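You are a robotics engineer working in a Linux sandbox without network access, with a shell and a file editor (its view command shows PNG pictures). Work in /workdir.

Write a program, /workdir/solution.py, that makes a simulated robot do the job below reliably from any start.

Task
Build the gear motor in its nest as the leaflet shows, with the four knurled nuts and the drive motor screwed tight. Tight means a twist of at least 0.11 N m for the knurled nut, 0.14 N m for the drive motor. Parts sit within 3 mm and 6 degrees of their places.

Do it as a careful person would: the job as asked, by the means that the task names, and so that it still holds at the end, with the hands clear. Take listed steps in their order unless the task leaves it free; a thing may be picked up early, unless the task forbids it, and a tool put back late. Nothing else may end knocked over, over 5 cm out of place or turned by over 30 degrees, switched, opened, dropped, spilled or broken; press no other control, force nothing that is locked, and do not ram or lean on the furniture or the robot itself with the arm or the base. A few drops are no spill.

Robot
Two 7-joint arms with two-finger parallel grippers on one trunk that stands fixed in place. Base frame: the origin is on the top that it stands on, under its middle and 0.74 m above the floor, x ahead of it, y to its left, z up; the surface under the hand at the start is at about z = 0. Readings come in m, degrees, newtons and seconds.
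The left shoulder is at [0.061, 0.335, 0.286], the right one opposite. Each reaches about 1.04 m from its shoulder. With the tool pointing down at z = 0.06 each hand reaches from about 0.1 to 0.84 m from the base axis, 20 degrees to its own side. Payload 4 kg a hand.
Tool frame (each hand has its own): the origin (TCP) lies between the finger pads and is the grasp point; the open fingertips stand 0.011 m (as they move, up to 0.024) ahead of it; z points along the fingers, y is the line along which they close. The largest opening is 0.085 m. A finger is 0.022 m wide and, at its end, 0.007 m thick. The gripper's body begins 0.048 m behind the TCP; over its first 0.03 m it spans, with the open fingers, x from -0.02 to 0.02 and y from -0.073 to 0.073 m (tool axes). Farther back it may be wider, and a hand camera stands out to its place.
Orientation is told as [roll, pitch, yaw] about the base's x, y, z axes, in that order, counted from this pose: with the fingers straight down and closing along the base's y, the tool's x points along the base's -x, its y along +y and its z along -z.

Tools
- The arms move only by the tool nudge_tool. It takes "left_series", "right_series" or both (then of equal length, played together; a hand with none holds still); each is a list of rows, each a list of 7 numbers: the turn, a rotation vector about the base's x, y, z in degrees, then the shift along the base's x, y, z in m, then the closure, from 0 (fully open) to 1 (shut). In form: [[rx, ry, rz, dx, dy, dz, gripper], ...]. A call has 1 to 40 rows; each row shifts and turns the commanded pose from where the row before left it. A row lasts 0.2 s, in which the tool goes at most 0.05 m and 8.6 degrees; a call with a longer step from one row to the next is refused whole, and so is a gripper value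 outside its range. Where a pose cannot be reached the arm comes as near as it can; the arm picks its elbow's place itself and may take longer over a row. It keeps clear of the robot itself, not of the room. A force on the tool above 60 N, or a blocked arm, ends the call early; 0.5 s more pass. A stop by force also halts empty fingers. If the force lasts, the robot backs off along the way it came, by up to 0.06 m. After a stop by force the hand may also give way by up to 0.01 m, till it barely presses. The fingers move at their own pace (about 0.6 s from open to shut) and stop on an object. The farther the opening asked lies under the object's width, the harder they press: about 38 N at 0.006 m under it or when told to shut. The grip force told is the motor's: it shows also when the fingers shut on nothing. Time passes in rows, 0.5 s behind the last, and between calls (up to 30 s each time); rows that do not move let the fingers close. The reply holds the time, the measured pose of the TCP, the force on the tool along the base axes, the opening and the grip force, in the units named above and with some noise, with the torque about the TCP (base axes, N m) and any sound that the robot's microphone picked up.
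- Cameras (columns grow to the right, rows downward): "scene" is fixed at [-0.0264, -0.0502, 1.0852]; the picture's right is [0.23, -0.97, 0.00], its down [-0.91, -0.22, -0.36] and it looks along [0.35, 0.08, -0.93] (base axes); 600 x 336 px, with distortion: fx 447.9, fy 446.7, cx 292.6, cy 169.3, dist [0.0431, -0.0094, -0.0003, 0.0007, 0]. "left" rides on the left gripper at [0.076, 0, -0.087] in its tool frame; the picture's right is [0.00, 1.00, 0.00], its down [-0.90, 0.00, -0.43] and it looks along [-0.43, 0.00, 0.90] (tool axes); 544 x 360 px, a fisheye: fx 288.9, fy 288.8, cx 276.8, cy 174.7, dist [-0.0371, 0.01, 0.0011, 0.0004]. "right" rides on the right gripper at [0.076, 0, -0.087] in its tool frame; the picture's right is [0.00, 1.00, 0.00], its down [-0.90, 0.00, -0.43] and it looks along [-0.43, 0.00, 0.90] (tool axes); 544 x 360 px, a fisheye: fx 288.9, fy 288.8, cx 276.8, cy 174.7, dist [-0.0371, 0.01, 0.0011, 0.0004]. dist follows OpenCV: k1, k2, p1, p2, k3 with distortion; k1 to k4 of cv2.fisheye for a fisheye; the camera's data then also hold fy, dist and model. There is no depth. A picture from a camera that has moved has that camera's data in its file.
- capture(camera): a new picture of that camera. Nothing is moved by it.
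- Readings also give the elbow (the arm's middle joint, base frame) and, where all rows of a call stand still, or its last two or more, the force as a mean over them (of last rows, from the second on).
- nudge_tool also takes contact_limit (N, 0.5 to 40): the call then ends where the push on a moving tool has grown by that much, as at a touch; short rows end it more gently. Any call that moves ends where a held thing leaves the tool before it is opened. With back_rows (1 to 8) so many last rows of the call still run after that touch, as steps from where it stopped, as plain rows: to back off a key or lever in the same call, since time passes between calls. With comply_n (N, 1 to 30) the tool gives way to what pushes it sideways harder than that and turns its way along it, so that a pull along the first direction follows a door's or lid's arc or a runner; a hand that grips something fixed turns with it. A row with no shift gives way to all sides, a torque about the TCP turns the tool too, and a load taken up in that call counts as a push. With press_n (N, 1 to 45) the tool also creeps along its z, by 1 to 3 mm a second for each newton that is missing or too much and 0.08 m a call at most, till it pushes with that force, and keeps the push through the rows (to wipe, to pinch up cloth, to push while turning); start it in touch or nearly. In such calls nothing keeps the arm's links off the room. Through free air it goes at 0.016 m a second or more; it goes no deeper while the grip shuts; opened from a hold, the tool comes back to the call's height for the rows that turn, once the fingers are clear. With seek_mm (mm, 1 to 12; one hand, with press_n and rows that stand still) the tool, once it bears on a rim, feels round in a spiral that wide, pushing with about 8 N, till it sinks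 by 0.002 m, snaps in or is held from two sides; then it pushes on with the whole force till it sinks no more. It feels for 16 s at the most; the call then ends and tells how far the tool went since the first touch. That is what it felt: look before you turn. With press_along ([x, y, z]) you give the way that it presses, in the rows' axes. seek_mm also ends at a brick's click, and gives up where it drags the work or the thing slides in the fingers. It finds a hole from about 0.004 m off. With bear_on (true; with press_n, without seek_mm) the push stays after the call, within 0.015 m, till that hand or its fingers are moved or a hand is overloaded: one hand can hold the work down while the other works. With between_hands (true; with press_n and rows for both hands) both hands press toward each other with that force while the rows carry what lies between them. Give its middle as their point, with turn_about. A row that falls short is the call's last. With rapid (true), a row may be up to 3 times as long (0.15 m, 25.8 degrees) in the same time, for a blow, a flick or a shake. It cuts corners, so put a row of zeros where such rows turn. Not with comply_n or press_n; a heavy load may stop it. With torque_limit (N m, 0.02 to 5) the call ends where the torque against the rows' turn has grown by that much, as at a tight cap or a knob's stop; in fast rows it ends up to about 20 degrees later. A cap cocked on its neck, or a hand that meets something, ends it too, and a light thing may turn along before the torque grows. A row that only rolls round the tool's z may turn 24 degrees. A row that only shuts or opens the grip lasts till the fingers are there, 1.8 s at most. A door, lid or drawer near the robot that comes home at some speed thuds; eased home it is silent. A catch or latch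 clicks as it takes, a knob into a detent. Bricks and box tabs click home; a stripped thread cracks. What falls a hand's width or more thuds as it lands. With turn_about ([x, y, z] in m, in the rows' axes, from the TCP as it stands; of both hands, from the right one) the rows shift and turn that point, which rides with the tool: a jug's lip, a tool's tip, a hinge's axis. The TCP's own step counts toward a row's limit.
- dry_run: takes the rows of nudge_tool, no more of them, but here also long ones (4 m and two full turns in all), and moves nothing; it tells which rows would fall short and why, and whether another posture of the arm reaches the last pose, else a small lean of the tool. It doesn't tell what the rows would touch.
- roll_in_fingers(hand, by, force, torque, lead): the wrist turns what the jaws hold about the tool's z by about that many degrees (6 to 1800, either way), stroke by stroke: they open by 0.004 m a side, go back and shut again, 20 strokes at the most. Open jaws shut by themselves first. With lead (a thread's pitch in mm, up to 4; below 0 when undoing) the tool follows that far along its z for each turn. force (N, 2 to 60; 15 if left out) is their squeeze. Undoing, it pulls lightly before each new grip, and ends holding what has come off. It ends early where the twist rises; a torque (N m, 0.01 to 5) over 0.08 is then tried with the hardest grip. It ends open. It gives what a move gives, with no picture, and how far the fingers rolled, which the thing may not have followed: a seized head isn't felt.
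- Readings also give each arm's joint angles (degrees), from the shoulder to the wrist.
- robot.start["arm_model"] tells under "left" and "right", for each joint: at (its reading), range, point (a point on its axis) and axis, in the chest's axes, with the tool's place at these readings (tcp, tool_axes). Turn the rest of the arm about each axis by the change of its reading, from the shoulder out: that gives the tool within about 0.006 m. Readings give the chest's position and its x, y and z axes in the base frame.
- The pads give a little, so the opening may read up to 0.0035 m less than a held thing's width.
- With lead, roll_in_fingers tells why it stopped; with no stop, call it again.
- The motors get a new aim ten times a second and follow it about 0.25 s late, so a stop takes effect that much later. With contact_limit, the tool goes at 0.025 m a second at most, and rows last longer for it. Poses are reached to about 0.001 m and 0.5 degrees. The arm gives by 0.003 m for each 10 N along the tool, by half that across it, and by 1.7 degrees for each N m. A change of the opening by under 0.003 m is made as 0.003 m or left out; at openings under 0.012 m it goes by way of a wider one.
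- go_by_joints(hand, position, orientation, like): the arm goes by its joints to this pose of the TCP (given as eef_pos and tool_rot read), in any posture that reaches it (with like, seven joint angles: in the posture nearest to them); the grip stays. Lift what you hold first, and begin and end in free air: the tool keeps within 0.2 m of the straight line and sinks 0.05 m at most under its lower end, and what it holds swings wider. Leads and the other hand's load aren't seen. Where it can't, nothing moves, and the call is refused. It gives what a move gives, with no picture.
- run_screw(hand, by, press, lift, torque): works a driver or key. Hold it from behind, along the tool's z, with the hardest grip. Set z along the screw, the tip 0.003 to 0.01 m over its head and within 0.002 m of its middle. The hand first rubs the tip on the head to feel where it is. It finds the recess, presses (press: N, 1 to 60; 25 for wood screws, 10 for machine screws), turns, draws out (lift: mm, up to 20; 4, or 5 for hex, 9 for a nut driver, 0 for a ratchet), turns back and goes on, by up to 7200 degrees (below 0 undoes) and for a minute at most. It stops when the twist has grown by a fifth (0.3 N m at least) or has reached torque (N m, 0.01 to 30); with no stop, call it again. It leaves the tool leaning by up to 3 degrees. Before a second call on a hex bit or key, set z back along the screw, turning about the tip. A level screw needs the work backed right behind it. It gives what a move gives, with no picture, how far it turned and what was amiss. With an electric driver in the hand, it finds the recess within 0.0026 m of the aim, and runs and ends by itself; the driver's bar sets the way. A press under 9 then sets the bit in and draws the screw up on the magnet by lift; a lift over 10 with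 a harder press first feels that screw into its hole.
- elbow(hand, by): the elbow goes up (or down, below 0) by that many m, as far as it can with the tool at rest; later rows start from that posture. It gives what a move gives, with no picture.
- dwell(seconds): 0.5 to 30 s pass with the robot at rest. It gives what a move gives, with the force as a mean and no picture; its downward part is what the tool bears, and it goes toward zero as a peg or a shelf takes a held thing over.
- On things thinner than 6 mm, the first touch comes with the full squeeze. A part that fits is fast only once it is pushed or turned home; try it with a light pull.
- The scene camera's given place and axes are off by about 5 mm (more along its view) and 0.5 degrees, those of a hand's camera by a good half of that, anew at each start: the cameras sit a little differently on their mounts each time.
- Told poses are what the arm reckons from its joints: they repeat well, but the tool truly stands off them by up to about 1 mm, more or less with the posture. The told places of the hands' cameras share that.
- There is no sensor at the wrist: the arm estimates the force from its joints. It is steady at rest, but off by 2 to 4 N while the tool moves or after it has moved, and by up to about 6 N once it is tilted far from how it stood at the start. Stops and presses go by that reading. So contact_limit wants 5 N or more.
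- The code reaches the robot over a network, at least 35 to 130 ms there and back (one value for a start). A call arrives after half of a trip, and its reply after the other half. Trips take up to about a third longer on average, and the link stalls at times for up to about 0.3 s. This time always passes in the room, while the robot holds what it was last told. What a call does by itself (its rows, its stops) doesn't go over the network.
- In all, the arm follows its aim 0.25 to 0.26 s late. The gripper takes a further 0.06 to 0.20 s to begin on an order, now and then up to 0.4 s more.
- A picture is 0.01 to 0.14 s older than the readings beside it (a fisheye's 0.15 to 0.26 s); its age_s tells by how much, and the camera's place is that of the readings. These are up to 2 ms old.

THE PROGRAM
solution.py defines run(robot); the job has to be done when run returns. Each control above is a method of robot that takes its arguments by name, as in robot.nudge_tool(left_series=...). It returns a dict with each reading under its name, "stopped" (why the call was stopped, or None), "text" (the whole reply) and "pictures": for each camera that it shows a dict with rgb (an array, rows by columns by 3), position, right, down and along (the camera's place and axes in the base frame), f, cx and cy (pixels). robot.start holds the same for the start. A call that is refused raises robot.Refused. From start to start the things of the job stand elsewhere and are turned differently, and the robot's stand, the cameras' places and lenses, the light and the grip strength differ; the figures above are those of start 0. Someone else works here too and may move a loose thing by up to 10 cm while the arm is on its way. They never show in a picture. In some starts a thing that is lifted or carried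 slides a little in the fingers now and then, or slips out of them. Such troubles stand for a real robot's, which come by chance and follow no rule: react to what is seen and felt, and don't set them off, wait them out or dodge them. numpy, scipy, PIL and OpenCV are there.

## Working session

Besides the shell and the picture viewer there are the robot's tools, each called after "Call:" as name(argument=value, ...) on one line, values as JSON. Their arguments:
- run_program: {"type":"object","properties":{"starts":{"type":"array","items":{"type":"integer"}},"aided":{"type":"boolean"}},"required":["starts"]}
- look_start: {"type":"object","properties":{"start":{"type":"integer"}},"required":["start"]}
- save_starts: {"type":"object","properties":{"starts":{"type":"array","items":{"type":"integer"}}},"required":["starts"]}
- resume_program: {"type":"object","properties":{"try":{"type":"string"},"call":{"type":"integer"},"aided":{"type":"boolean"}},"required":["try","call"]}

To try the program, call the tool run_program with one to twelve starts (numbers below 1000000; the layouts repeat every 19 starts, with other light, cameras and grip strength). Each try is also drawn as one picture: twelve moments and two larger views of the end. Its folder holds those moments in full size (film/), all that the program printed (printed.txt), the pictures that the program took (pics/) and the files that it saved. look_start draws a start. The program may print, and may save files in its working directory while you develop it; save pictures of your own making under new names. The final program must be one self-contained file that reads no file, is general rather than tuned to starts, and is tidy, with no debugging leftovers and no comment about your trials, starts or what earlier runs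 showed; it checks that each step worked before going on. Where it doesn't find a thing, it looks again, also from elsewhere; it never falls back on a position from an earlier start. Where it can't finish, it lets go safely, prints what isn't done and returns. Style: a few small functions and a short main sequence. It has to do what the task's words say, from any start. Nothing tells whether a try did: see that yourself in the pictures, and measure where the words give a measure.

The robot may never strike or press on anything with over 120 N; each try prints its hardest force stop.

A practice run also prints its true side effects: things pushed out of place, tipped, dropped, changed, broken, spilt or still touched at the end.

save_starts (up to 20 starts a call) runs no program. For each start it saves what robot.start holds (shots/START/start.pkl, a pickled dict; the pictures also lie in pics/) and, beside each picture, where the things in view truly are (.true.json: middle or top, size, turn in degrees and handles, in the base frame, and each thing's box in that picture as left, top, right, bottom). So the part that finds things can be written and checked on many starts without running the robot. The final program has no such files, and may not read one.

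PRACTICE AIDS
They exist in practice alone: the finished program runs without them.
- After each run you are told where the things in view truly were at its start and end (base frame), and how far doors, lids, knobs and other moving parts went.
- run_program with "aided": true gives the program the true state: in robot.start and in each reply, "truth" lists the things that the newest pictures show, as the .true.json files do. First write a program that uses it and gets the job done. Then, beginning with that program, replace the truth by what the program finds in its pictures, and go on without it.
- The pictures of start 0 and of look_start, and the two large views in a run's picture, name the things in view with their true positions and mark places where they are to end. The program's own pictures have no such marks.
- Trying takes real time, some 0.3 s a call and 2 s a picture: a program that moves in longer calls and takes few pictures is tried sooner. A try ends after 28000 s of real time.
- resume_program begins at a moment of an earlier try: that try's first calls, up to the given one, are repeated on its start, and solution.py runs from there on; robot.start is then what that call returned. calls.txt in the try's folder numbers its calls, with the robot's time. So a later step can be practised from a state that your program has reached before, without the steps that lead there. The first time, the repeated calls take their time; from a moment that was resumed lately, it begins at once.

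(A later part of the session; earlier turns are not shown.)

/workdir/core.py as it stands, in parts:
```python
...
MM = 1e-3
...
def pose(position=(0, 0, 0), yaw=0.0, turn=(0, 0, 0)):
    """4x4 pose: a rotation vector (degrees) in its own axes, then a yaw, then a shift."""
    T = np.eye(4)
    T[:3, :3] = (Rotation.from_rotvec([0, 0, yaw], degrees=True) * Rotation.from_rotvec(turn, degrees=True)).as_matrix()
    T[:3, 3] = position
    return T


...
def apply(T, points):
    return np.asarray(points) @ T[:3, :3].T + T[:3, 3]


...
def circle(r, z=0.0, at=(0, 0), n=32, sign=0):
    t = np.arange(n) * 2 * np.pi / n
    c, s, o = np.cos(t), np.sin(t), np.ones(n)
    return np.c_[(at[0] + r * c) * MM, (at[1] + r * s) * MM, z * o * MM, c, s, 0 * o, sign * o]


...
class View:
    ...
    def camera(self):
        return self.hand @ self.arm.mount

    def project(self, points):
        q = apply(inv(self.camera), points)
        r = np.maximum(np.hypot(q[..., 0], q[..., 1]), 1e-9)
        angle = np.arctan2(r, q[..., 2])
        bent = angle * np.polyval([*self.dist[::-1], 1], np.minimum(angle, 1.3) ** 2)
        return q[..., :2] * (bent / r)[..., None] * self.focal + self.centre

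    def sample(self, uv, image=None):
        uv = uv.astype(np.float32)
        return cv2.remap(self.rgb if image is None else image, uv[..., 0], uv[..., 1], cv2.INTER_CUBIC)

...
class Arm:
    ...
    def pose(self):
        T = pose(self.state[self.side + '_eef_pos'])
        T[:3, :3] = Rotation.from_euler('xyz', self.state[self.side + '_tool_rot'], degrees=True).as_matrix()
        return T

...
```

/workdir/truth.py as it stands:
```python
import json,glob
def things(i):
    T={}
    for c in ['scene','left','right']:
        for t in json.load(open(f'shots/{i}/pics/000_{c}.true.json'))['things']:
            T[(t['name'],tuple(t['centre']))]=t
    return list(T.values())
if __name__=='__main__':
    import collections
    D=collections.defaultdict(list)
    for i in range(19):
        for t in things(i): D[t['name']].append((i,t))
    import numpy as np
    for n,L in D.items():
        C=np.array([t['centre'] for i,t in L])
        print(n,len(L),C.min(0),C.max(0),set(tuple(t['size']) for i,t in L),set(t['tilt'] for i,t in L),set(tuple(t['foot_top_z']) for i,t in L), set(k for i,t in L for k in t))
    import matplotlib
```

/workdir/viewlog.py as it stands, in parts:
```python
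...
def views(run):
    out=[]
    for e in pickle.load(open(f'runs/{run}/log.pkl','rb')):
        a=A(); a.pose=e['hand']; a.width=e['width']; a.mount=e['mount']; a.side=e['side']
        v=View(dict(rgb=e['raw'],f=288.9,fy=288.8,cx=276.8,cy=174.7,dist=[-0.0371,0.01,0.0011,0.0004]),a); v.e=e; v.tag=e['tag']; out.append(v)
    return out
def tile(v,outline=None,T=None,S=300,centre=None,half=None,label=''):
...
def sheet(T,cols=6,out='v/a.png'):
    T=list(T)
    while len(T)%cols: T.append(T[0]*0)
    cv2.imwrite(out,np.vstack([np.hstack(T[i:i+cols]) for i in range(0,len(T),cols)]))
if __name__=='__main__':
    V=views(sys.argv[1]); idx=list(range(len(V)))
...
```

View /workdir/v/a.png

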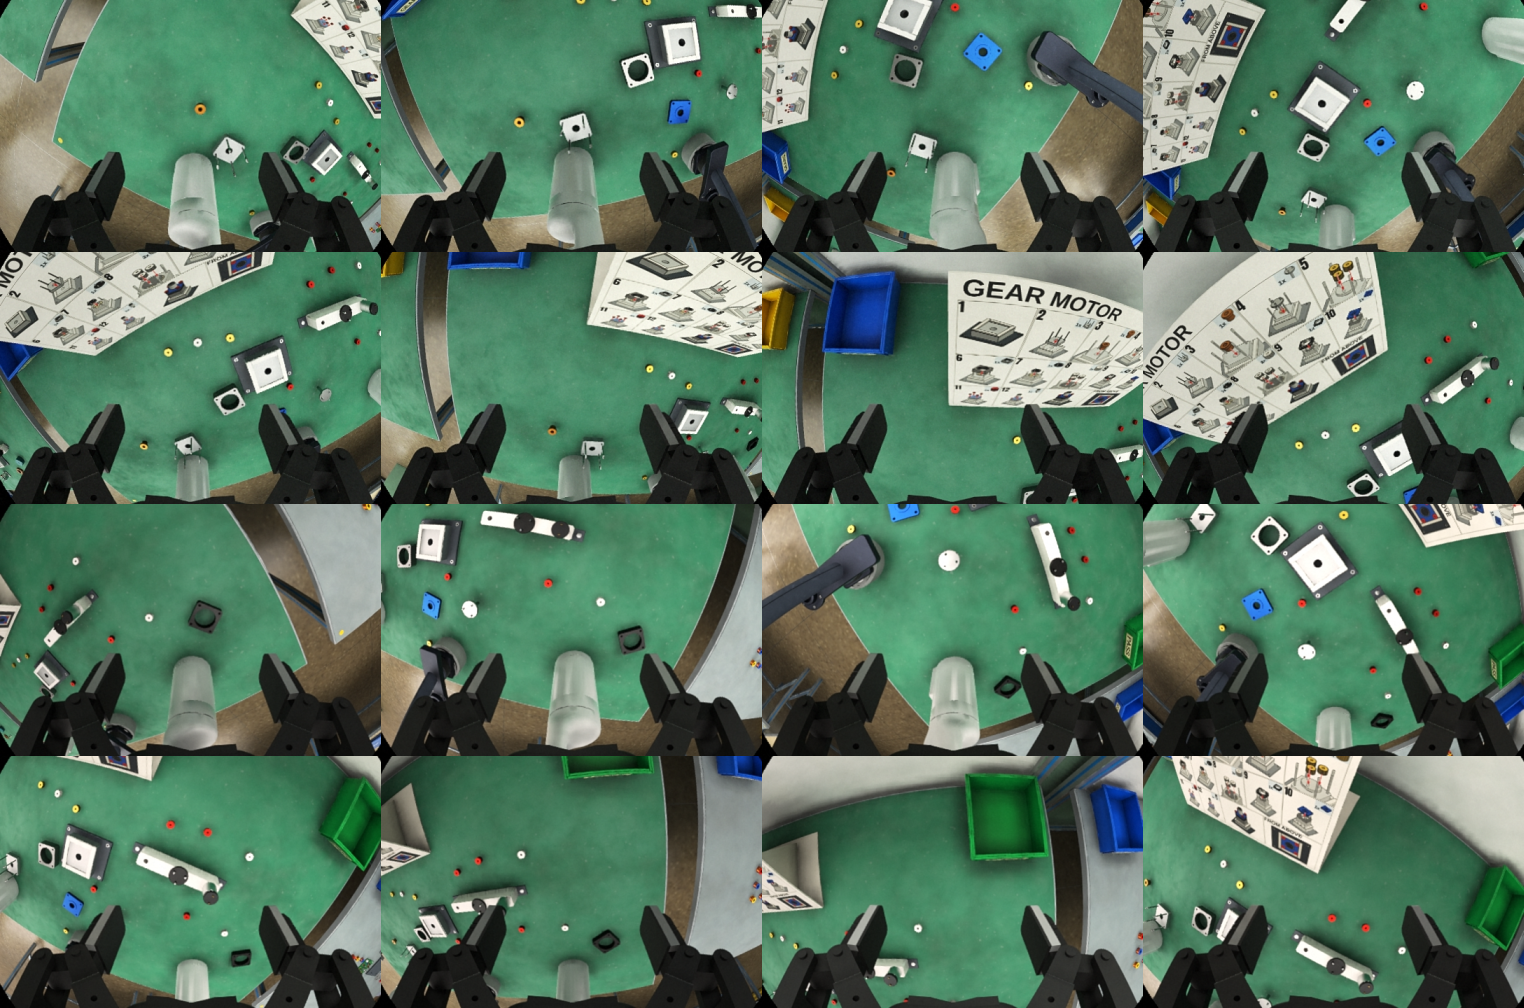

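Call:
run_program(starts=[12,13,14,15,16,17,18])

```text
start 12: the program ran to its end; ended at 93 s after 55 calls; force stops 0; side effects: none; picture: runs/021_start12/film.png
truly, at the start (base frame, m): output flange middle [0.177, 0.317, 0.036], turned -101.0 degrees; bronze bush middle [0.416, 0.165, 0.009], turned 144.0 degrees; output carrier middle [0.264, 0.018, 0.027], turned -16.0 degrees; black carrier middle [0.35, -0.065, 0.049], turned -92.0 degrees; brass planet gear middle [0.299, 0.253, 0.005], turned -68.0 degrees; brass planet gear middle [0.254, 0.319, 0.005], turned -138.0 degrees; brass planet gear middle [0.169, 0.207, 0.005], turned 131.0 degrees; white planet gear middle [0.468, -0.071, 0.005], turned -77.0 degrees; white planet gear middle [0.167, -0.091, 0.005], turned 80.0 degrees; white planet gear middle [0.369, 0.117, 0.005], turned -57.0 degrees; grey ring gear middle [0.425, 0.411, 0.012], turned 16.0 degrees; black ring gear middle [0.084, 0.118, 0.008], turned -7.0 degrees; motor plate middle [0.551, -0.151, 0.006], turned -158.0 degrees; knurled nut middle [0.125, 0.043, 0.007], turned 21.0 degrees; knurled nut middle [0.231, 0.09, 0.007], turned -63.0 degrees; knurled nut middle [0.295, -0.209, 0.007], turned -165.0 degrees
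truly, at the end (base frame, m): output flange middle [0.177, 0.317, 0.036], turned -101.0 degrees; bronze bush middle [0.416, 0.165, 0.009], turned 144.0 degrees; output carrier middle [0.264, 0.018, 0.027], turned -16.0 degrees; black carrier middle [0.35, -0.065, 0.049], turned -92.0 degrees; brass planet gear middle [0.299, 0.253, 0.005], turned -68.0 degrees; brass planet gear middle [0.254, 0.319, 0.005], turned -138.0 degrees; brass planet gear middle [0.169, 0.207, 0.005], turned 131.0 degrees; white planet gear middle [0.468, -0.071, 0.005], turned -77.0 degrees; white planet gear middle [0.167, -0.091, 0.005], turned 80.0 degrees; white planet gear middle [0.369, 0.117, 0.005], turned -57.0 degrees; grey ring gear middle [0.425, 0.411, 0.012], turned 16.0 degrees; black ring gear middle [0.084, 0.118, 0.008], turned -7.0 degrees; motor plate middle [0.551, -0.151, 0.006], turned -158.0 degrees; knurled nut middle [0.125, 0.043, 0.007], turned 21.0 degrees; knurled nut middle [0.231, 0.09, 0.007], turned -63.0 degrees; knurled nut middle [0.295, -0.209, 0.007], turned -165.0 degrees
real 1798665917.6771915 76.15588760375977

start 13: the program ran to its end; ended at 91 s after 55 calls; force stops 0; side effects: none; picture: runs/021_start13/film.png
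truly, at the start (base frame, m): output flange middle [0.111, 0.194, 0.036], turned 65.0 degrees; bronze bush middle [0.472, 0.157, 0.009], turned 97.0 degrees; output carrier middle [0.489, -0.173, 0.026], turned 65.0 degrees; black carrier middle [0.4, -0.215, 0.049], turned -92.0 degrees; brass planet gear middle [0.272, 0.429, 0.005], turned 53.0 degrees; brass planet gear middle [0.175, 0.109, 0.005], turned -15.0 degrees; brass planet gear middle [0.405, -0.038, 0.005], turned -86.0 degrees; white planet gear middle [0.329, -0.099, 0.005], turned 136.0 degrees; white planet gear middle [0.275, 0.043, 0.005], turned 60.0 degrees; white planet gear middle [0.186, -0.214, 0.005], turned 51.0 degrees; grey ring gear middle [0.295, 0.283, 0.012], turned 134.0 degrees; black ring gear middle [0.472, -0.082, 0.008], turned -63.0 degrees; motor plate middle [0.476, -0.242, 0.006], turned 166.0 degrees; knurled nut middle [0.37, -0.469, 0.007], turned 114.0 degrees; knurled nut middle [0.163, -0.382, 0.007], turned 77.0 degrees; knurled nut middle [0.308, -0.159, 0.007], turned -158.0 degrees
truly, at the end (base frame, m): output flange middle [0.111, 0.194, 0.036], turned 65.0 degrees; bronze bush middle [0.472, 0.157, 0.009], turned 97.0 degrees; output carrier middle [0.489, -0.173, 0.026], turned 65.0 degrees; black carrier middle [0.4, -0.215, 0.049], turned -92.0 degrees; brass planet gear middle [0.272, 0.429, 0.005], turned 53.0 degrees; brass planet gear middle [0.175, 0.109, 0.005], turned -15.0 degrees; brass planet gear middle [0.405, -0.038, 0.005], turned -86.0 degrees; white planet gear middle [0.329, -0.099, 0.005], turned 136.0 degrees; white planet gear middle [0.275, 0.043, 0.005], turned 60.0 degrees; white planet gear middle [0.186, -0.214, 0.005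], turned 51.0 degrees; grey ring gear middle [0.295, 0.283, 0.012], turned 134.0 degrees; black ring gear middle [0.472, -0.082, 0.008], turned -63.0 degrees; motor plate middle [0.476, -0.242, 0.006], turned 166.0 degrees; knurled nut middle [0.37, -0.469, 0.007], turned 114.0 degrees; knurled nut middle [0.163, -0.382, 0.007], turned 77.0 degrees; knurled nut middle [0.308, -0.159, 0.007], turned -158.0 degrees
real 1798665896.043069 75.73317098617554

start 14: the program ran to its end; ended at 94 s after 55 calls; force stops 0; side effects: none; picture: runs/021_start14/film.png
truly, at the start (base frame, m): output flange middle [0.404, 0.23, 0.036], turned -129.0 degrees; bronze bush middle [0.298, 0.012, 0.009], turned 73.0 degrees; output carrier middle [0.192, 0.004, 0.027], turned 142.0 degrees; black carrier middle [0.4, -0.115, 0.049], turned -92.0 degrees; brass planet gear middle [0.208, 0.423, 0.005], turned -146.0 degrees; brass planet gear middle [0.216, 0.162, 0.005], turned 8.0 degrees; brass planet gear middle [0.386, 0.433, 0.005], turned 31.0 degrees; white planet gear middle [0.261, 0.14, 0.005], turned 101.0 degrees; white planet gear middle [0.35, -0.185, 0.005], turned -158.0 degrees; white planet gear middle [0.309, -0.078, 0.005], turned 51.0 degrees; grey ring gear middle [0.492, 0.131, 0.012], turned -21.0 degrees; black ring gear middle [0.497, -0.307, 0.008], turned -67.0 degrees; motor plate middle [0.205, -0.21, 0.006], turned -170.0 degrees; knurled nut middle [0.418, -0.369, 0.007], turned 57.0 degrees; knurled nut middle [0.249, -0.086, 0.007], turned 96.0 degrees; knurled nut middle [0.477, -0.224, 0.007], turned 83.0 degrees
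truly, at the end (base frame, m): output flange middle [0.404, 0.23, 0.036], turned -129.0 degrees; bronze bush middle [0.298, 0.012, 0.009], turned 73.0 degrees; output carrier middle [0.192, 0.004, 0.027], turned 142.0 degrees; black carrier middle [0.4, -0.115, 0.049], turned -92.0 degrees; brass planet gear middle [0.208, 0.423, 0.005], turned -146.0 degrees; brass planet gear middle [0.216, 0.162, 0.005], turned 8.0 degrees; brass planet gear middle [0.386, 0.433, 0.005], turned 31.0 degrees; white planet gear middle [0.261, 0.14, 0.005], turned 101.0 degrees; white planet gear middle [0.35, -0.185, 0.005], turned -158.0 degrees; white planet gear middle [0.309, -0.078, 0.005], turned 51.0 degrees; grey ring gear middle [0.492, 0.131, 0.012], turned -21.0 degrees; black ring gear middle [0.497, -0.307, 0.008], turned -67.0 degrees; motor plate middle [0.205, -0.21, 0.006], turned -170.0 degrees; knurled nut middle [0.418, -0.369, 0.007], turned 57.0 degrees; knurled nut middle [0.249, -0.086, 0.007], turned 96.0 degrees; knurled nut middle [0.477, -0.224, 0.007], turned 83.0 degrees
real 1798665917.687849 76.67800116539001

start 15: the program ran to its end; ended at 90 s after 55 calls; force stops 0; side effects: none; picture: runs/021_start15/film.png
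truly, at the start (base frame, m): output flange middle [0.25, 0.012, 0.036], turned 163.0 degrees; bronze bush middle [0.211, 0.362, 0.009], turned -109.0 degrees; output carrier middle [0.376, 0.249, 0.027], turned -42.0 degrees; black carrier middle [0.4, -0.165, 0.049], turned -92.0 degrees; brass planet gear middle [0.218, 0.125, 0.005], turned -95.0 degrees; brass planet gear middle [0.26, 0.347, 0.005], turned -104.0 degrees; brass planet gear middle [0.189, 0.081, 0.005], turned 141.0 degrees; white planet gear middle [0.324, -0.255, 0.005], turned -36.0 degrees; white planet gear middle [0.147, 0.1, 0.005], turned 66.0 degrees; white planet gear middle [0.352, -0.16, 0.005], turned -30.0 degrees; grey ring gear middle [0.464, 0.03, 0.012], turned -71.0 degrees; black ring gear middle [0.241, -0.263, 0.008], turned -165.0 degrees; motor plate middle [0.114, -0.226, 0.006], turned 167.0 degrees; knurled nut middle [0.219, -0.129, 0.007], turned 161.0 degrees; knurled nut middle [0.355, -0.298, 0.007], turned -100.0 degrees; knurled nut middle [0.123, -0.065, 0.007], turned 95.0 degrees
truly, at the end (base frame, m): output flange middle [0.25, 0.012, 0.036], turned 163.0 degrees; bronze bush middle [0.211, 0.362, 0.009], turned -109.0 degrees; output carrier middle [0.376, 0.249, 0.027], turned -42.0 degrees; black carrier middle [0.4, -0.165, 0.049], turned -92.0 degrees; brass planet gear middle [0.218, 0.125, 0.005], turned -95.0 degrees; brass planet gear middle [0.26, 0.347, 0.005], turned -104.0 degrees; brass planet gear middle [0.189, 0.081, 0.005], turned 141.0 degrees; white planet gear middle [0.324, -0.255, 0.005], turned -36.0 degrees; white planet gear middle [0.147, 0.1, 0.005], turned 66.0 degrees; white planet gear middle [0.352, -0.16, 0.005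], turned -30.0 degrees; grey ring gear middle [0.464, 0.03, 0.012], turned -71.0 degrees; black ring gear middle [0.241, -0.263, 0.008], turned -165.0 degrees; motor plate middle [0.114, -0.226, 0.006], turned 167.0 degrees; knurled nut middle [0.219, -0.129, 0.007], turned 161.0 degrees; knurled nut middle [0.355, -0.298, 0.007], turned -100.0 degrees; knurled nut middle [0.123, -0.065, 0.007], turned 95.0 degrees
real 1798665917.8007429 74.85276460647583

start 16: the program ran to its end; ended at 93 s after 55 calls; force stops 0; side effects: none; picture: runs/021_start16/film.png
truly, at the start (base frame, m): output flange middle [0.35, 0.113, 0.036], turned -152.0 degrees; bronze bush middle [0.307, 0.509, 0.009], turned -109.0 degrees; output carrier middle [0.115, 0.122, 0.027], turned -97.0 degrees; black carrier middle [0.3, -0.065, 0.049], turned -92.0 degrees; brass planet gear middle [0.381, 0.304, 0.005], turned 6.0 degrees; brass planet gear middle [0.374, 0.179, 0.005], turned 12.0 degrees; brass planet gear middle [0.131, 0.355, 0.005], turned -165.0 degrees; white planet gear middle [0.291, 0.324, 0.005], turned -109.0 degrees; white planet gear middle [0.226, -0.274, 0.005], turned 79.0 degrees; white planet gear middle [0.1, -0.055, 0.005], turned -138.0 degrees; grey ring gear middle [0.404, 0.446, 0.012], turned 27.0 degrees; black ring gear middle [0.18, 0.054, 0.008], turned -6.0 degrees; motor plate middle [0.346, -0.263, 0.006], turned 179.0 degrees; knurled nut middle [0.351, -0.144, 0.007], turned 76.0 degrees; knurled nut middle [0.352, 0.018, 0.007], turned -105.0 degrees; knurled nut middle [0.215, -0.221, 0.007], turned -158.0 degrees
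truly, at the end (base frame, m): output flange middle [0.35, 0.113, 0.036], turned -152.0 degrees; bronze bush middle [0.307, 0.509, 0.009], turned -109.0 degrees; output carrier middle [0.115, 0.122, 0.027], turned -97.0 degrees; black carrier middle [0.3, -0.065, 0.049], turned -92.0 degrees; brass planet gear middle [0.381, 0.304, 0.005], turned 6.0 degrees; brass planet gear middle [0.374, 0.179, 0.005], turned 12.0 degrees; brass planet gear middle [0.131, 0.355, 0.005], turned -165.0 degrees; white planet gear middle [0.291, 0.324, 0.005], turned -109.0 degrees; white planet gear middle [0.226, -0.274, 0.005], turned 79.0 degrees; white planet gear middle [0.1, -0.055, 0.005], turned -138.0 degrees; grey ring gear middle [0.404, 0.446, 0.012], turned 27.0 degrees; black ring gear middle [0.18, 0.054, 0.008], turned -6.0 degrees; motor plate middle [0.346, -0.263, 0.006], turned 179.0 degrees; knurled nut middle [0.351, -0.144, 0.007], turned 76.0 degrees; knurled nut middle [0.352, 0.018, 0.007], turned -105.0 degrees; knurled nut middle [0.215, -0.221, 0.007], turned -158.0 degrees
real 1798665895.875933 76.04281115531921

start 17: the program ran to its end; ended at 90 s after 55 calls; force stops 0; side effects: none; picture: runs/021_start17/film.png
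truly, at the start (base frame, m): output flange middle [0.26, 0.097, 0.036], turned 0.0 degrees; bronze bush middle [0.131, 0.415, 0.009], turned 107.0 degrees; output carrier middle [0.073, -0.141, 0.027], turned -118.0 degrees; black carrier middle [0.4, -0.115, 0.049], turned -92.0 degrees; brass planet gear middle [0.127, 0.195, 0.005], turned 180.0 degrees; brass planet gear middle [0.248, 0.409, 0.005], turned -48.0 degrees; brass planet gear middle [0.205, 0.226, 0.005], turned -116.0 degrees; white planet gear middle [0.24, 0.189, 0.005], turned -157.0 degrees; white planet gear middle [0.45, -0.087, 0.005], turned -175.0 degrees; white planet gear middle [0.164, -0.3, 0.005], turned -27.0 degrees; grey ring gear middle [0.343, 0.393, 0.012], turned 132.0 degrees; black ring gear middle [0.461, 0.116, 0.008], turned 179.0 degrees; motor plate middle [0.127, 0.058, 0.006], turned 136.0 degrees; knurled nut middle [0.513, -0.133, 0.007], turned 43.0 degrees; knurled nut middle [0.312, -0.215, 0.007], turned -145.0 degrees; knurled nut middle [0.128, -0.18, 0.007], turned -102.0 degrees
truly, at the end (base frame, m): output flange middle [0.26, 0.097, 0.036], turned 0.0 degrees; bronze bush middle [0.131, 0.415, 0.009], turned 107.0 degrees; output carrier middle [0.073, -0.141, 0.027], turned -118.0 degrees; black carrier middle [0.4, -0.115, 0.049], turned -92.0 degrees; brass planet gear middle [0.127, 0.195, 0.005], turned 180.0 degrees; brass planet gear middle [0.248, 0.409, 0.005], turned -48.0 degrees; brass planet gear middle [0.205, 0.226, 0.005], turned -116.0 degrees; white planet gear middle [0.24, 0.189, 0.005], turned -157.0 degrees; white planet gear middle [0.45, -0.087, 0.005], turned -175.0 degrees; white planet gear middle [0.164, -0.3, 0.005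], turned -27.0 degrees; grey ring gear middle [0.343, 0.393, 0.012], turned 132.0 degrees; black ring gear middle [0.461, 0.116, 0.008], turned 179.0 degrees; motor plate middle [0.127, 0.058, 0.006], turned 136.0 degrees; knurled nut middle [0.513, -0.133, 0.007], turned 43.0 degrees; knurled nut middle [0.312, -0.215, 0.007], turned -145.0 degrees; knurled nut middle [0.128, -0.18, 0.007], turned -102.0 degrees
real 1798665896.1216598 73.91171932220459

start 18: the program ran to its end; ended at 91 s after 55 calls; force stops 0; side effects: none; picture: runs/021_start18/film.png
truly, at the start (base frame, m): output flange middle [0.122, 0.095, 0.036], turned 172.0 degrees; bronze bush middle [0.201, 0.315, 0.009], turned -103.0 degrees; output carrier middle [0.274, -0.053, 0.027], turned -125.0 degrees; black carrier middle [0.4, -0.115, 0.049], turned -92.0 degrees; brass planet gear middle [0.274, 0.473, 0.005], turned 105.0 degrees; brass planet gear middle [0.3, 0.276, 0.005], turned 52.0 degrees; brass planet gear middle [0.128, 0.195, 0.005], turned 18.0 degrees; white planet gear middle [0.473, 0.114, 0.005], turned -37.0 degrees; white planet gear middle [0.239, 0.205, 0.005], turned -156.0 degrees; white planet gear middle [0.447, -0.031, 0.005], turned -135.0 degrees; grey ring gear middle [0.44, 0.438, 0.012], turned 91.0 degrees; black ring gear middle [0.143, -0.011, 0.008], turned 165.0 degrees; motor plate middle [0.216, 0.119, 0.006], turned -12.0 degrees; knurled nut middle [0.579, -0.057, 0.007], turned 161.0 degrees; knurled nut middle [0.358, -0.235, 0.007], turned 99.0 degrees; knurled nut middle [0.289, -0.242, 0.007], turned -13.0 degrees
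truly, at the end (base frame, m): output flange middle [0.122, 0.095, 0.036], turned 172.0 degrees; bronze bush middle [0.201, 0.315, 0.009], turned -103.0 degrees; output carrier middle [0.274, -0.053, 0.027], turned -125.0 degrees; black carrier middle [0.4, -0.115, 0.049], turned -92.0 degrees; brass planet gear middle [0.274, 0.473, 0.005], turned 105.0 degrees; brass planet gear middle [0.3, 0.276, 0.005], turned 52.0 degrees; brass planet gear middle [0.128, 0.195, 0.005], turned 18.0 degrees; white planet gear middle [0.473, 0.114, 0.005], turned -37.0 degrees; white planet gear middle [0.239, 0.205, 0.005], turned -156.0 degrees; white planet gear middle [0.447, -0.031, 0.005], turned -135.0 degrees; grey ring gear middle [0.44, 0.438, 0.012], turned 91.0 degrees; black ring gear middle [0.143, -0.011, 0.008], turned 165.0 degrees; motor plate middle [0.216, 0.119, 0.006], turned -12.0 degrees; knurled nut middle [0.579, -0.057, 0.007], turned 161.0 degrees; knurled nut middle [0.358, -0.235, 0.007], turned 99.0 degrees; knurled nut middle [0.289, -0.242, 0.007], turned -13.0 degrees
real 1798665895.8288388 75.95492196083069
```

```bash
cd /workdir; cat > s.py <<'EOF'
from viewlog import *
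import glob,time
from truth import things
def run_of(i): return glob.glob(f'runs/02[01]_start{i}')[0][5:]
def chroma(rgb):
    l=np.log(rgb+8.0); return l[...,1]-l[...,0], l[...,1]-l[...,2]
def ortho(V,z,X):
    P=np.dstack([*X,np.full(X[0].shape,z)])
    C=[];W=[]
    for v in V:
        uv=v.project(P); ok=(uv[...,0]>8)&(uv[...,0]<536)&(uv[...,1]>4)&(uv[...,1]<212)&(np.linalg.norm(uv-v.centre,axis=-1)<290)
        C.append(v.sample(uv)); d=v.camera[:3,3]-P; W.append(ok*(d[...,2]/np.linalg.norm(d,axis=-1))**12)
    return np.array(C),np.array(W)
if __name__=='__main__':
  X=np.meshgrid(np.arange(1.0,-0.1,-0.003),np.arange(0.62,-0.62,-0.003),indexing='ij')
  T=[]
  for i in range(19):
    V=views(run_of(i)); C,W=ortho(V,0.01,X)
    k=W.argmax(0); im=np.take_along_axis(C,k[None,...,None],0)[0]*(W.max(0)>0)[...,None]
    im=np.ascontiguousarray(np.clip(im,0,255).astype(np.uint8)[...,::-1]); cv2.putText(im,str(i),(5,20),0,0.7,(0,255,255),2); T.append(cv2.resize(im,None,fx=0.76,fy=0.76,interpolation=cv2.INTER_AREA))
  sheet(T,5)
EOF
cp s.py sv.py; python s.py
```

```text
(no output)
```

View /workdir/v/a.png

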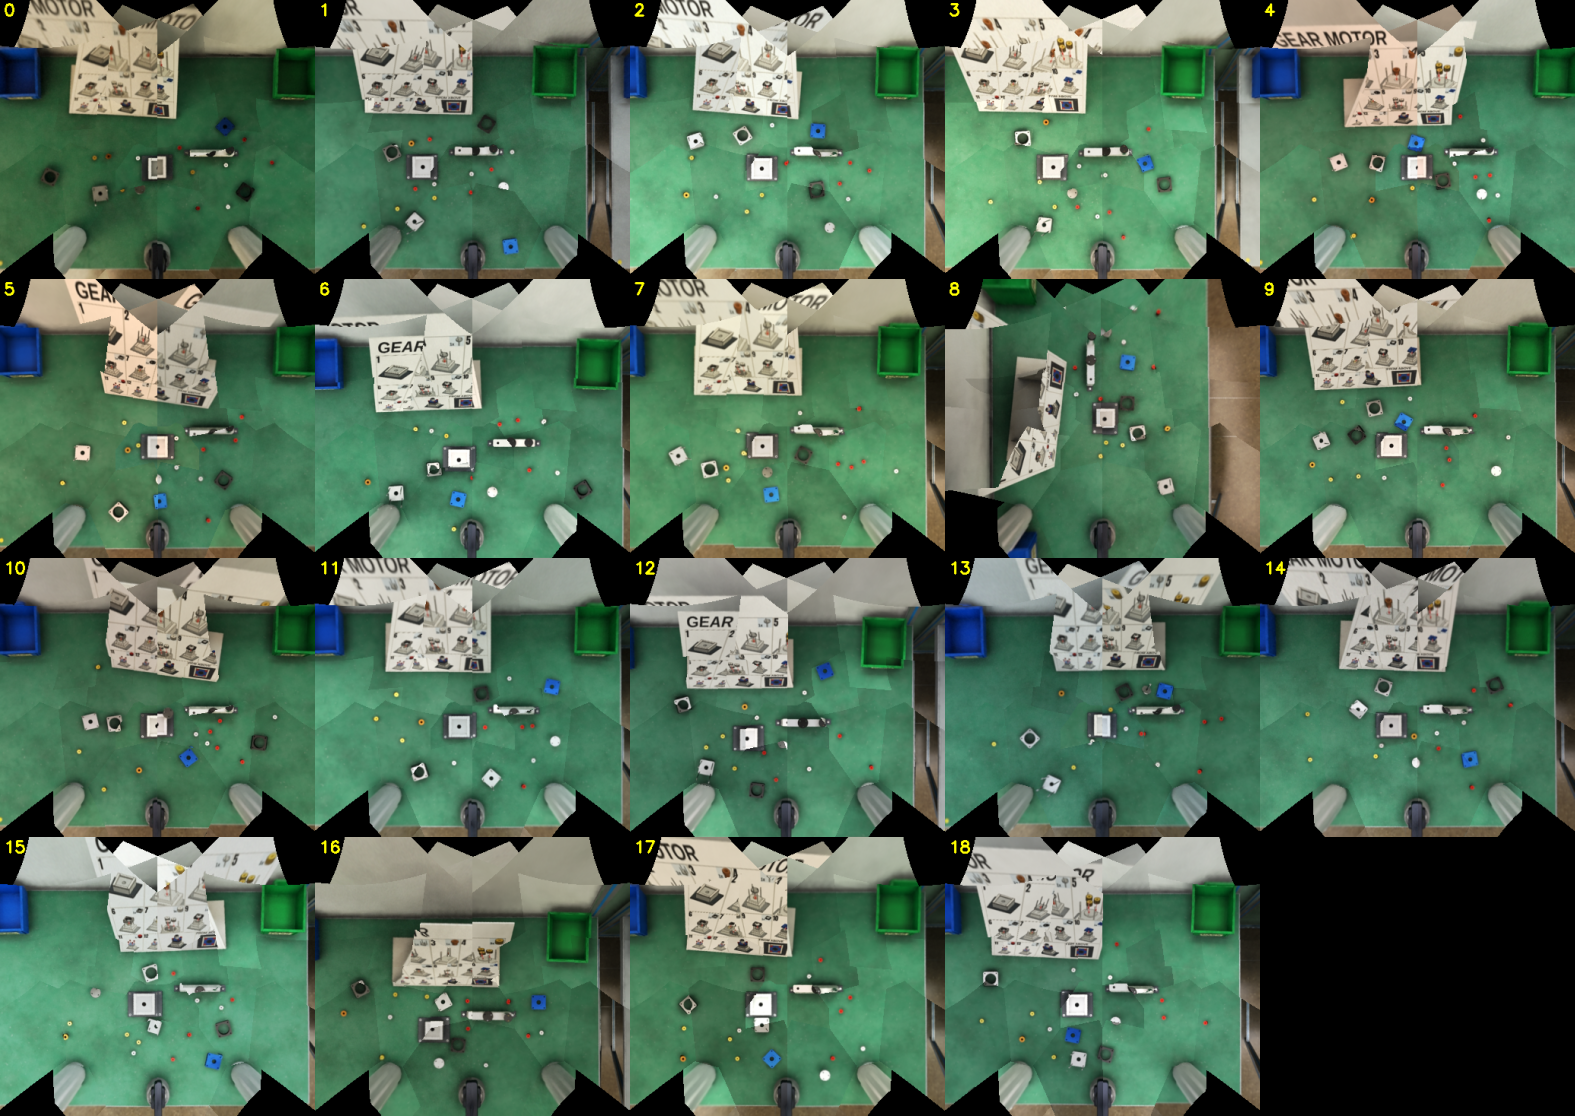

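```bash
cd /workdir; cat > s.py <<'EOF'
from sv import *
import collections
np.set_printoptions(suppress=True,precision=2,linewidth=200)
TOP={'output flange':(16,12,20),'bronze bush':(18,6,9),'output carrier':(43,0,10),'black carrier':(50,0,10),'brass planet gear':(10,3.5,5.5),'white planet gear':(10,3.5,5.5),'grey ring gear':(23,24,26),'black ring gear':(16,24,26),'motor plate':(9,15,22),'knurled nut':(14,3.5,5)}
D=collections.defaultdict(list); M=[]
for i in range(19):
    V=views(run_of(i))
    ref={}
    for side in ('left','right'):
        px=np.concatenate([v.rgb[10:210:4,60:480:4].reshape(-1,3) for v in V if v.arm.side==side]); u,w=chroma(px); k=(u>0.25)&(w>-0.1)
        ref[side]=np.median(px[k],0); a,b=chroma(ref[side]); M.append((a,b,ref[side][1],*np.percentile(u[k]/a,[3,97]),*np.percentile(w[k]-b,[3,97])))
    for t in things(i):
        if t['name'] not in TOP or t['tilt']>5: continue
        z,r0,r1=TOP[t['name']]
        P=apply(pose((*t['centre'][:2],z*MM)),np.vstack([circle(r,n=12)[:,:3] for r in (r0,r1)]))
        cs=[];ws=[]
        for v in V:
            uv=v.project(P); d=v.camera[:3,3]-P[0]; c=d[2]/np.linalg.norm(d)
            if (uv[:,1]<212).all() and (uv[:,1]>4).all() and (abs(uv[:,0]-272)<250).all() and c>0.75:
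                col=np.median(v.sample(uv[None])[0],0); a,b=chroma(col); cs.append((a,b,col.max()/ref[v.arm.side][1]))
        if cs: D[t['name']].append((*np.median(cs,0),len(cs)))
        else: print('unseen',i,t['name'],t['centre'])
print('mat u v G ulo uhi vlo vhi\n',np.percentile(M,[0,10,50,90,100],axis=0))
for n,L in D.items():
    p=np.percentile(L,[0,5,50,95,100],axis=0).T; print(f'{n:18}','u',p[0],'v',p[1],'L',p[2],'n',p[3][[0,2]])
EOF
python s.py
```

```text
unseen 8 output carrier [0.768, -0.018, 0.027]
unseen 8 white planet gear [0.885, -0.124, 0.005]
unseen 8 knurled nut [0.867, -0.217, 0.007]
mat u v G ulo uhi vlo vhi
 [[  0.45   0.22  87.47   0.65   1.16  -0.06   0.03]
 [  0.51   0.26 105.14   0.75   1.18  -0.06   0.04]
 [  0.56   0.31 121.67   0.77   1.22  -0.04   0.04]
 [  0.61   0.37 154.6    0.79   1.82  -0.03   0.39]
 [  0.65   0.44 165.81   0.8    2.5   -0.03   0.53]]
output flange      u [-0.12 -0.11 -0.01  0.04  0.04] v [-0.03 -0.01  0.03  0.11  0.18] L [1.27 1.41 1.78 2.   2.03] n [1. 3.]
bronze bush        u [-0.47 -0.4  -0.26 -0.1  -0.03] v [0.52 0.55 0.76 0.88 0.88] L [0.93 0.95 1.43 1.74 1.75] n [1. 4.]
output carrier     u [-0.06 -0.05 -0.01  0.02  0.03] v [-0.   -0.    0.03  0.1   0.21] L [0.71 1.06 1.88 2.03 2.04] n [2. 4.]
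black carrier      u [-0.1  -0.09 -0.04  0.    0.02] v [-0.    0.02  0.07  0.14  0.15] L [0.2  0.32 0.41 0.49 0.55] n [2. 5.]
brass planet gear  u [-0.27 -0.17 -0.05  0.03  0.06] v [0.34 0.39 0.69 0.93 1.03] L [1.21 1.27 1.67 1.88 2.  ] n [1. 3.]
white planet gear  u [-0.03 -0.02  0.01  0.07  0.08] v [0.   0.02 0.04 0.1  0.12] L [1.27 1.37 1.69 1.98 2.1 ] n [2. 5.]
grey ring gear     u [-0.1  -0.09 -0.01  0.06  0.07] v [-0.01  0.01  0.07  0.13  0.22] L [0.88 0.91 1.41 1.64 1.67] n [2. 3.]
black ring gear    u [-0.02 -0.01  0.03  0.17  0.23] v [0.01 0.05 0.12 0.18 0.19] L [0.25 0.33 0.5  0.57 0.58] n [1. 4.]
motor plate        u [0.76 0.8  0.85 0.91 0.92] v [-0.82 -0.76 -0.58 -0.48 -0.35] L [0.85 1.16 1.68 1.85 1.89] n [2. 3.]
knurled nut        u [-1.38 -1.3  -0.98 -0.63 -0.6 ] v [0.2  0.22 0.26 0.34 0.37] L [0.95 1.11 1.36 1.67 1.72] n [2.  4.5]
```

```bash
cd /workdir; cat > s.py <<'EOF'
from sv import *
T=[]
for i,k in ((6,7),(12,7),(16,7),(16,15)):
    v=views(run_of(i))[k]; T.append(cv2.resize(v.raw[:250,40:440,::-1],None,fx=2,fy=2,interpolation=cv2.INTER_CUBIC))
sheet(T,2)
EOF
python s.py
```

```text
(no output)
```

View /workdir/v/a.png

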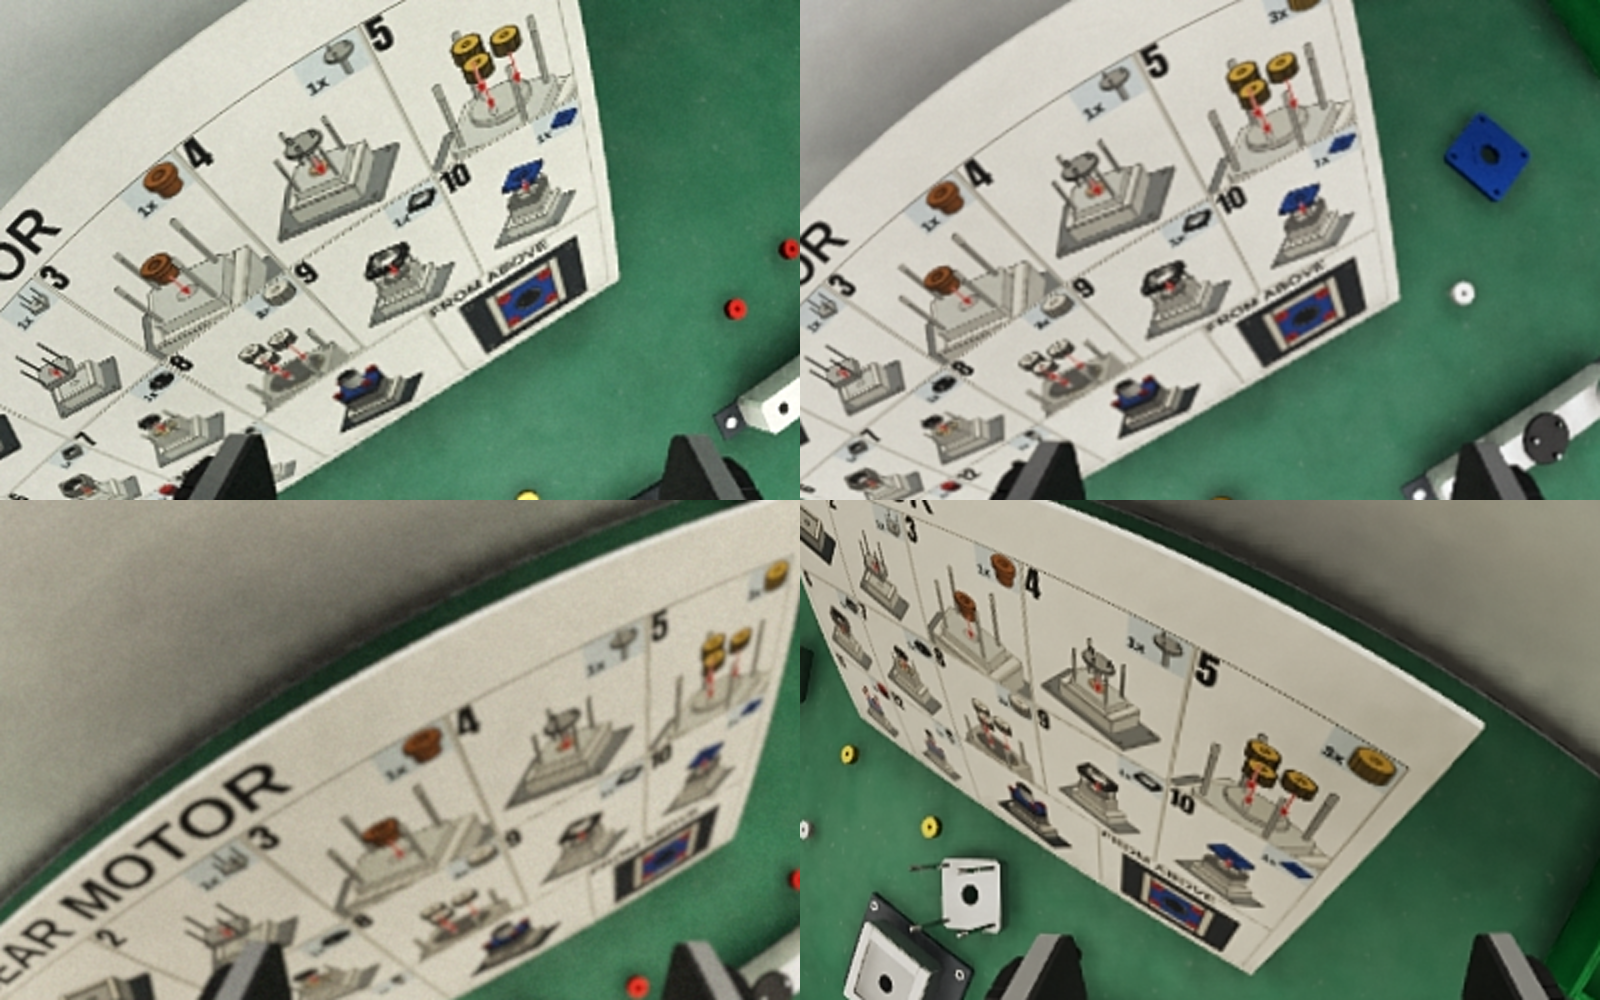

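```bash
cd /workdir; cat > det.py <<'EOF'
from sv import *
from functools import cached_property
MAT,RED,GOLD,BLUE,GREY,BRIGHT,DARK=range(7)
CELL=0.002
GRID=np.dstack(np.meshgrid(np.arange(-0.1,1.02,CELL),np.arange(-0.64,0.64,CELL),indexing='ij'))
def colours(view):
    rgb=cv2.GaussianBlur(view.raw.astype(np.float32),(0,0),0.6)
    log=np.log(rgb+8); u,v=log[...,1]-log[...,0],log[...,1]-log[...,2]
    green=(u>0.3)&(u<0.85)&(v>0.1)&(v<0.55)
    u,v=u-np.median(u[green])+0.56,v-np.median(v[green])+0.31
    light=rgb.max(2)/np.median(rgb[green,1])
    mat=(u>0.28)&(v>0.05)&(v<0.6)
    red=(u<-0.3)&(v<0.25-0.3*u)
    gold=(v>0.42)&(u<0.25)&~red
    blue=(v<-0.2)&(u>0.3)
    grey=(u<0.28)&~red&~gold
    return np.dstack([mat,red,gold,blue,grey,grey&(light>0.75),grey&(light<0.7)]).astype(np.float32)
rows,cols=np.mgrid[:360,:544]
CLEAR=((np.hypot(cols-277,rows-175)<285)&((rows<212)|((abs(cols-277)<85)&(rows<335)))).astype(np.float32)
CLEAR=cv2.erode(CLEAR,np.ones((7,7)),borderValue=0)
def plan(views,z,channels,power=8):
    P=np.dstack([GRID,np.full(GRID.shape[:2],z*MM)]); tot=0; W=0
    for v in views:
        uv=v.project(P).astype(np.float32); d=v.camera[:3,3]-P; r=np.linalg.norm(d,axis=-1)
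        w=cv2.remap(CLEAR,uv,None,cv2.INTER_NEAREST)*(d[...,2]/r)**power
        tot=tot+cv2.remap(v.cls[...,channels],uv,None,cv2.INTER_LINEAR)*w[...,None]; W=W+w
    return tot/np.maximum(W,1e-6)[...,None],W
def band(image,r0,r1):
    n=int(r1*MM/CELL)+1; r=np.hypot(*np.mgrid[-n:n+1,-n:n+1])*CELL/MM
    k=np.clip(np.minimum(r-r0,r1-r)/2+0.5,0,1); return cv2.filter2D(image.astype(np.float32),-1,k/k.sum())
# z, colour, hole, solid from..to, outside from..to
KINDS={'knurled nut':(13,RED,0,(-2,6.5),(10,14)),
'brass planet gear':(10,GOLD,0,(-2,7),(10,13)),
'white planet gear':(10,BRIGHT,0,(2.5,7),(11,15)),
'bronze bush':(18,GOLD,0,(5.5,10),(14,18)),
'motor plate':(9,BLUE,6,(11,26),(41,46)),
'black ring gear':(16,DARK,18,(23,27),(41,46)),
'grey ring gear':(23,GREY,18,(23,27),(41,46)),
'output flange':(16,GREY,0,(11,26),(41,46)),
'output carrier':(44,GREY,0,(-2,17),(22,27)),
'black carrier':(50,DARK,0,(-2,17),(22,27)),
'drive motor':(83,DARK,0,(-2,12),(16,21)),
'nest':(35,BRIGHT,0,(11,37),(54,60))}
def score(views,name):
    z,c,hole,solid,out=KINDS[name]
    A,W=plan(views,z,[c,MAT]); a,mat=A[...,0],A[...,1]
    s=band(a,*solid)-band(a,*out)
    if hole: s-=band(a,-2,hole)
    s*=np.minimum(1,0.3+2*band(mat,out[1],out[1]+30))
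    return s*(W>1e-3)
def peaks(s,n,gap):
    s=s.copy(); out=[]
    for _ in range(n):
        i=np.unravel_index(s.argmax(),s.shape); out.append((GRID[i],s[i])); s[np.linalg.norm(GRID-GRID[i],axis=-1)<gap*MM]=-1
    return out
if __name__=='__main__':
    import collections; D=collections.defaultdict(list)
    for i in eval(sys.argv[1]):
        V=views(run_of(i)); T=things(i)
        for v in V: v.cls=colours(v)
        bc=[t for t in T if t['name']=='black carrier'][0]; B=pose(bc['centre'],bc['yaw']+92)
        T=T+[dict(name='drive motor',centre=apply(B,[0,-0.066,0])),dict(name='nest',centre=apply(B,[-0.06,0.215,0]))]
        for name,k in KINDS.items():
            tr=[np.array(t['centre'][:2]) for t in T if t['name']==name]; n=len(tr)+(name=='knurled nut')
            P=peaks(score(V,name),n+3,k[4][1])
            good=[(s,min(np.linalg.norm(p-t) for t in tr)) for p,s in P if min(np.linalg.norm(p-t) for t in tr)<0.012]
            bad=[(p,s) for p,s in P if min(np.linalg.norm(p-t) for t in tr)>=0.012][name=='knurled nut':]
            lo=min(g[0] for g in good) if len(good)==len(tr) else 0
            near=min(T,key=lambda t:np.linalg.norm(bad[0][0]-t['centre'][:2])); what=near['name'] if np.linalg.norm(bad[0][0]-near['centre'][:2])<0.03 else np.round(bad[0][0],2)
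            D[name].append((lo,bad[0][1],max([g[1] for g in good] or [0])))
            if lo<bad[0][1]+0.08: print(i,name,'true %.2f false %.2f'%(lo,bad[0][1]),what)
    for n,L in D.items(): L=np.array(L); print(n,'true',np.round(np.percentile(L[:,0],[0,10,50]),2),'false',np.round(np.percentile(L[:,1],[50,100]),2),'err',L[:,2].max().round(4))
EOF
export OMP_NUM_THREADS=1; (time python det.py "range(0,10)" > v/d1.txt) 2>&1 | grep real & python det.py "range(10,19)" > v/d2.txt; wait; cat v/d1.txt v/d2.txt
```

```text
real	1m25.896s
0 brass planet gear true 0.66 false 0.58 [-0.04  0.62]
0 bronze bush true 0.91 false 0.98 [-0.03  0.62]
0 grey ring gear true 0.68 false 0.87 black ring gear
0 drive motor true 0.92 false 0.85 [0.22 0.64]
1 grey ring gear true 0.68 false 0.83 black ring gear
2 brass planet gear true 0.48 false 0.49 bronze bush
2 grey ring gear true 0.62 false 0.69 black ring gear
3 brass planet gear true 0.36 false 0.46 bronze bush
3 white planet gear true 0.74 false 0.77 brass planet gear
3 grey ring gear true 0.62 false 0.62 black ring gear
3 drive motor true 0.48 false 0.48 [0.74 0.56]
4 brass planet gear true 0.67 false 0.88 [-0.03  0.62]
4 drive motor true 0.82 false 0.78 [0.22 0.64]
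5 brass planet gear true 0.59 false 0.95 [-0.03  0.62]
5 white planet gear true 0.66 false 0.61 [-0.06 -0.61]
5 bronze bush true 0.77 false 0.69 [-0.02  0.61]
5 grey ring gear true 0.66 false 0.64 black ring gear
7 brass planet gear true 0.45 false 0.41 bronze bush
7 drive motor true 0.00 false 0.49 [ 0.26 -0.55]
9 drive motor true 0.00 false 0.50 [ 0.26 -0.55]
knurled nut true [0.71 0.78 0.81] false [0.22 0.27] err 0.0051
brass planet gear true [0.36 0.44 0.65] false [0.49 0.95] err 0.0061
white planet gear true [0.66 0.68 0.8 ] false [0.6  0.77] err 0.0054
bronze bush true [0.77 0.81 0.91] false [0.64 0.98] err 0.0041
motor plate true [0.45 0.47 0.63] false [0.06 0.11] err 0.004
black ring gear true [0.78 0.79 0.83] false [0.18 0.38] err 0.005
grey ring gear true [0.62 0.62 0.71] false [0.69 0.87] err 0.0041
output flange true [0.95 0.97 0.98] false [0.68 0.75] err 0.005
output carrier true [0.87 0.89 0.95] false [0.64 0.74] err 0.005
black carrier true [0.68 0.71 0.85] false [0.5  0.56] err 0.0041
drive motor true [0.   0.   0.66] false [0.52 0.85] err 0.0036
nest true [0.83 0.84 0.89] false [0.68 0.74] err 0.0045
10 brass planet gear true 0.59 false 0.82 [-0.03  0.62]
10 bronze bush true 0.75 false 0.83 [-0.02  0.62]
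10 grey ring gear true 0.71 false 0.76 black ring gear
10 output carrier true 0.00 false 0.60 [0.6  0.64]
10 drive motor true 0.85 false 0.83 [0.23 0.64]
11 white planet gear true 0.65 false 0.62 [ 0.15 -0.59]
11 grey ring gear true 0.79 false 0.72 black ring gear
13 brass planet gear true 0.53 false 0.65 [-0.04  0.61]
13 white planet gear true 0.65 false 0.62 [-0.06 -0.63]
13 bronze bush true 0.82 false 0.94 [-0.03  0.61]
13 grey ring gear true 0.49 false 0.57 black ring gear
13 output carrier true 0.55 false 0.67 [-0.03 -0.64]
15 knurled nut true 0.00 false 0.19 [ 0.58 -0.19]
15 brass planet gear true 0.32 false 0.45 bronze bush
15 grey ring gear true 0.69 false 0.63 black ring gear
knurled nut true [0.   0.51 0.8 ] false [0.2  0.38] err 0.011
brass planet gear true [0.32 0.49 0.65] false [0.47 0.82] err 0.0085
white planet gear true [0.65 0.65 0.76] false [0.61 0.64] err 0.0051
bronze bush true [0.72 0.74 0.9 ] false [0.69 0.94] err 0.0051
motor plate true [0.37 0.46 0.58] false [0.06 0.08] err 0.0045
black ring gear true [0.72 0.76 0.88] false [0.18 0.2 ] err 0.005
grey ring gear true [0.49 0.65 0.82] false [0.73 0.81] err 0.0051
output flange true [0.73 0.85 0.97] false [0.66 0.78] err 0.005
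output carrier true [0.   0.44 0.94] false [0.69 0.74] err 0.0071
black carrier true [0.8  0.83 0.86] false [0.48 0.61] err 0.0054
drive motor true [0.68 0.73 0.82] false [0.53 0.83] err 0.0054
nest true [0.8  0.83 0.87] false [0.68 0.75] err 0.0045
```

```bash
cd /workdir; cat > s.py <<'EOF'
from sv import *
V=views(run_of(6)); 
M=[]
for k in (2,3,10,11,9):
    v=V[k]
    o=np.vstack([circle(50,0),circle(50,50),circle(30,100,n=16),circle(30,200,n=16),circle(30,280,n=16)])
    M.append(tile(v,o,pose(),320))
V=views(run_of(8))
for k in (0,5,6,7,15): M.append(cv2.resize(V[k].raw[:,:,::-1],(320,212),interpolation=cv2.INTER_AREA))
im=np.vstack([np.hstack(M[:5]),np.hstack(M[5:])]); cv2.imwrite('v/a.png',im)
EOF
python s.py
```

```text
(no output)
```

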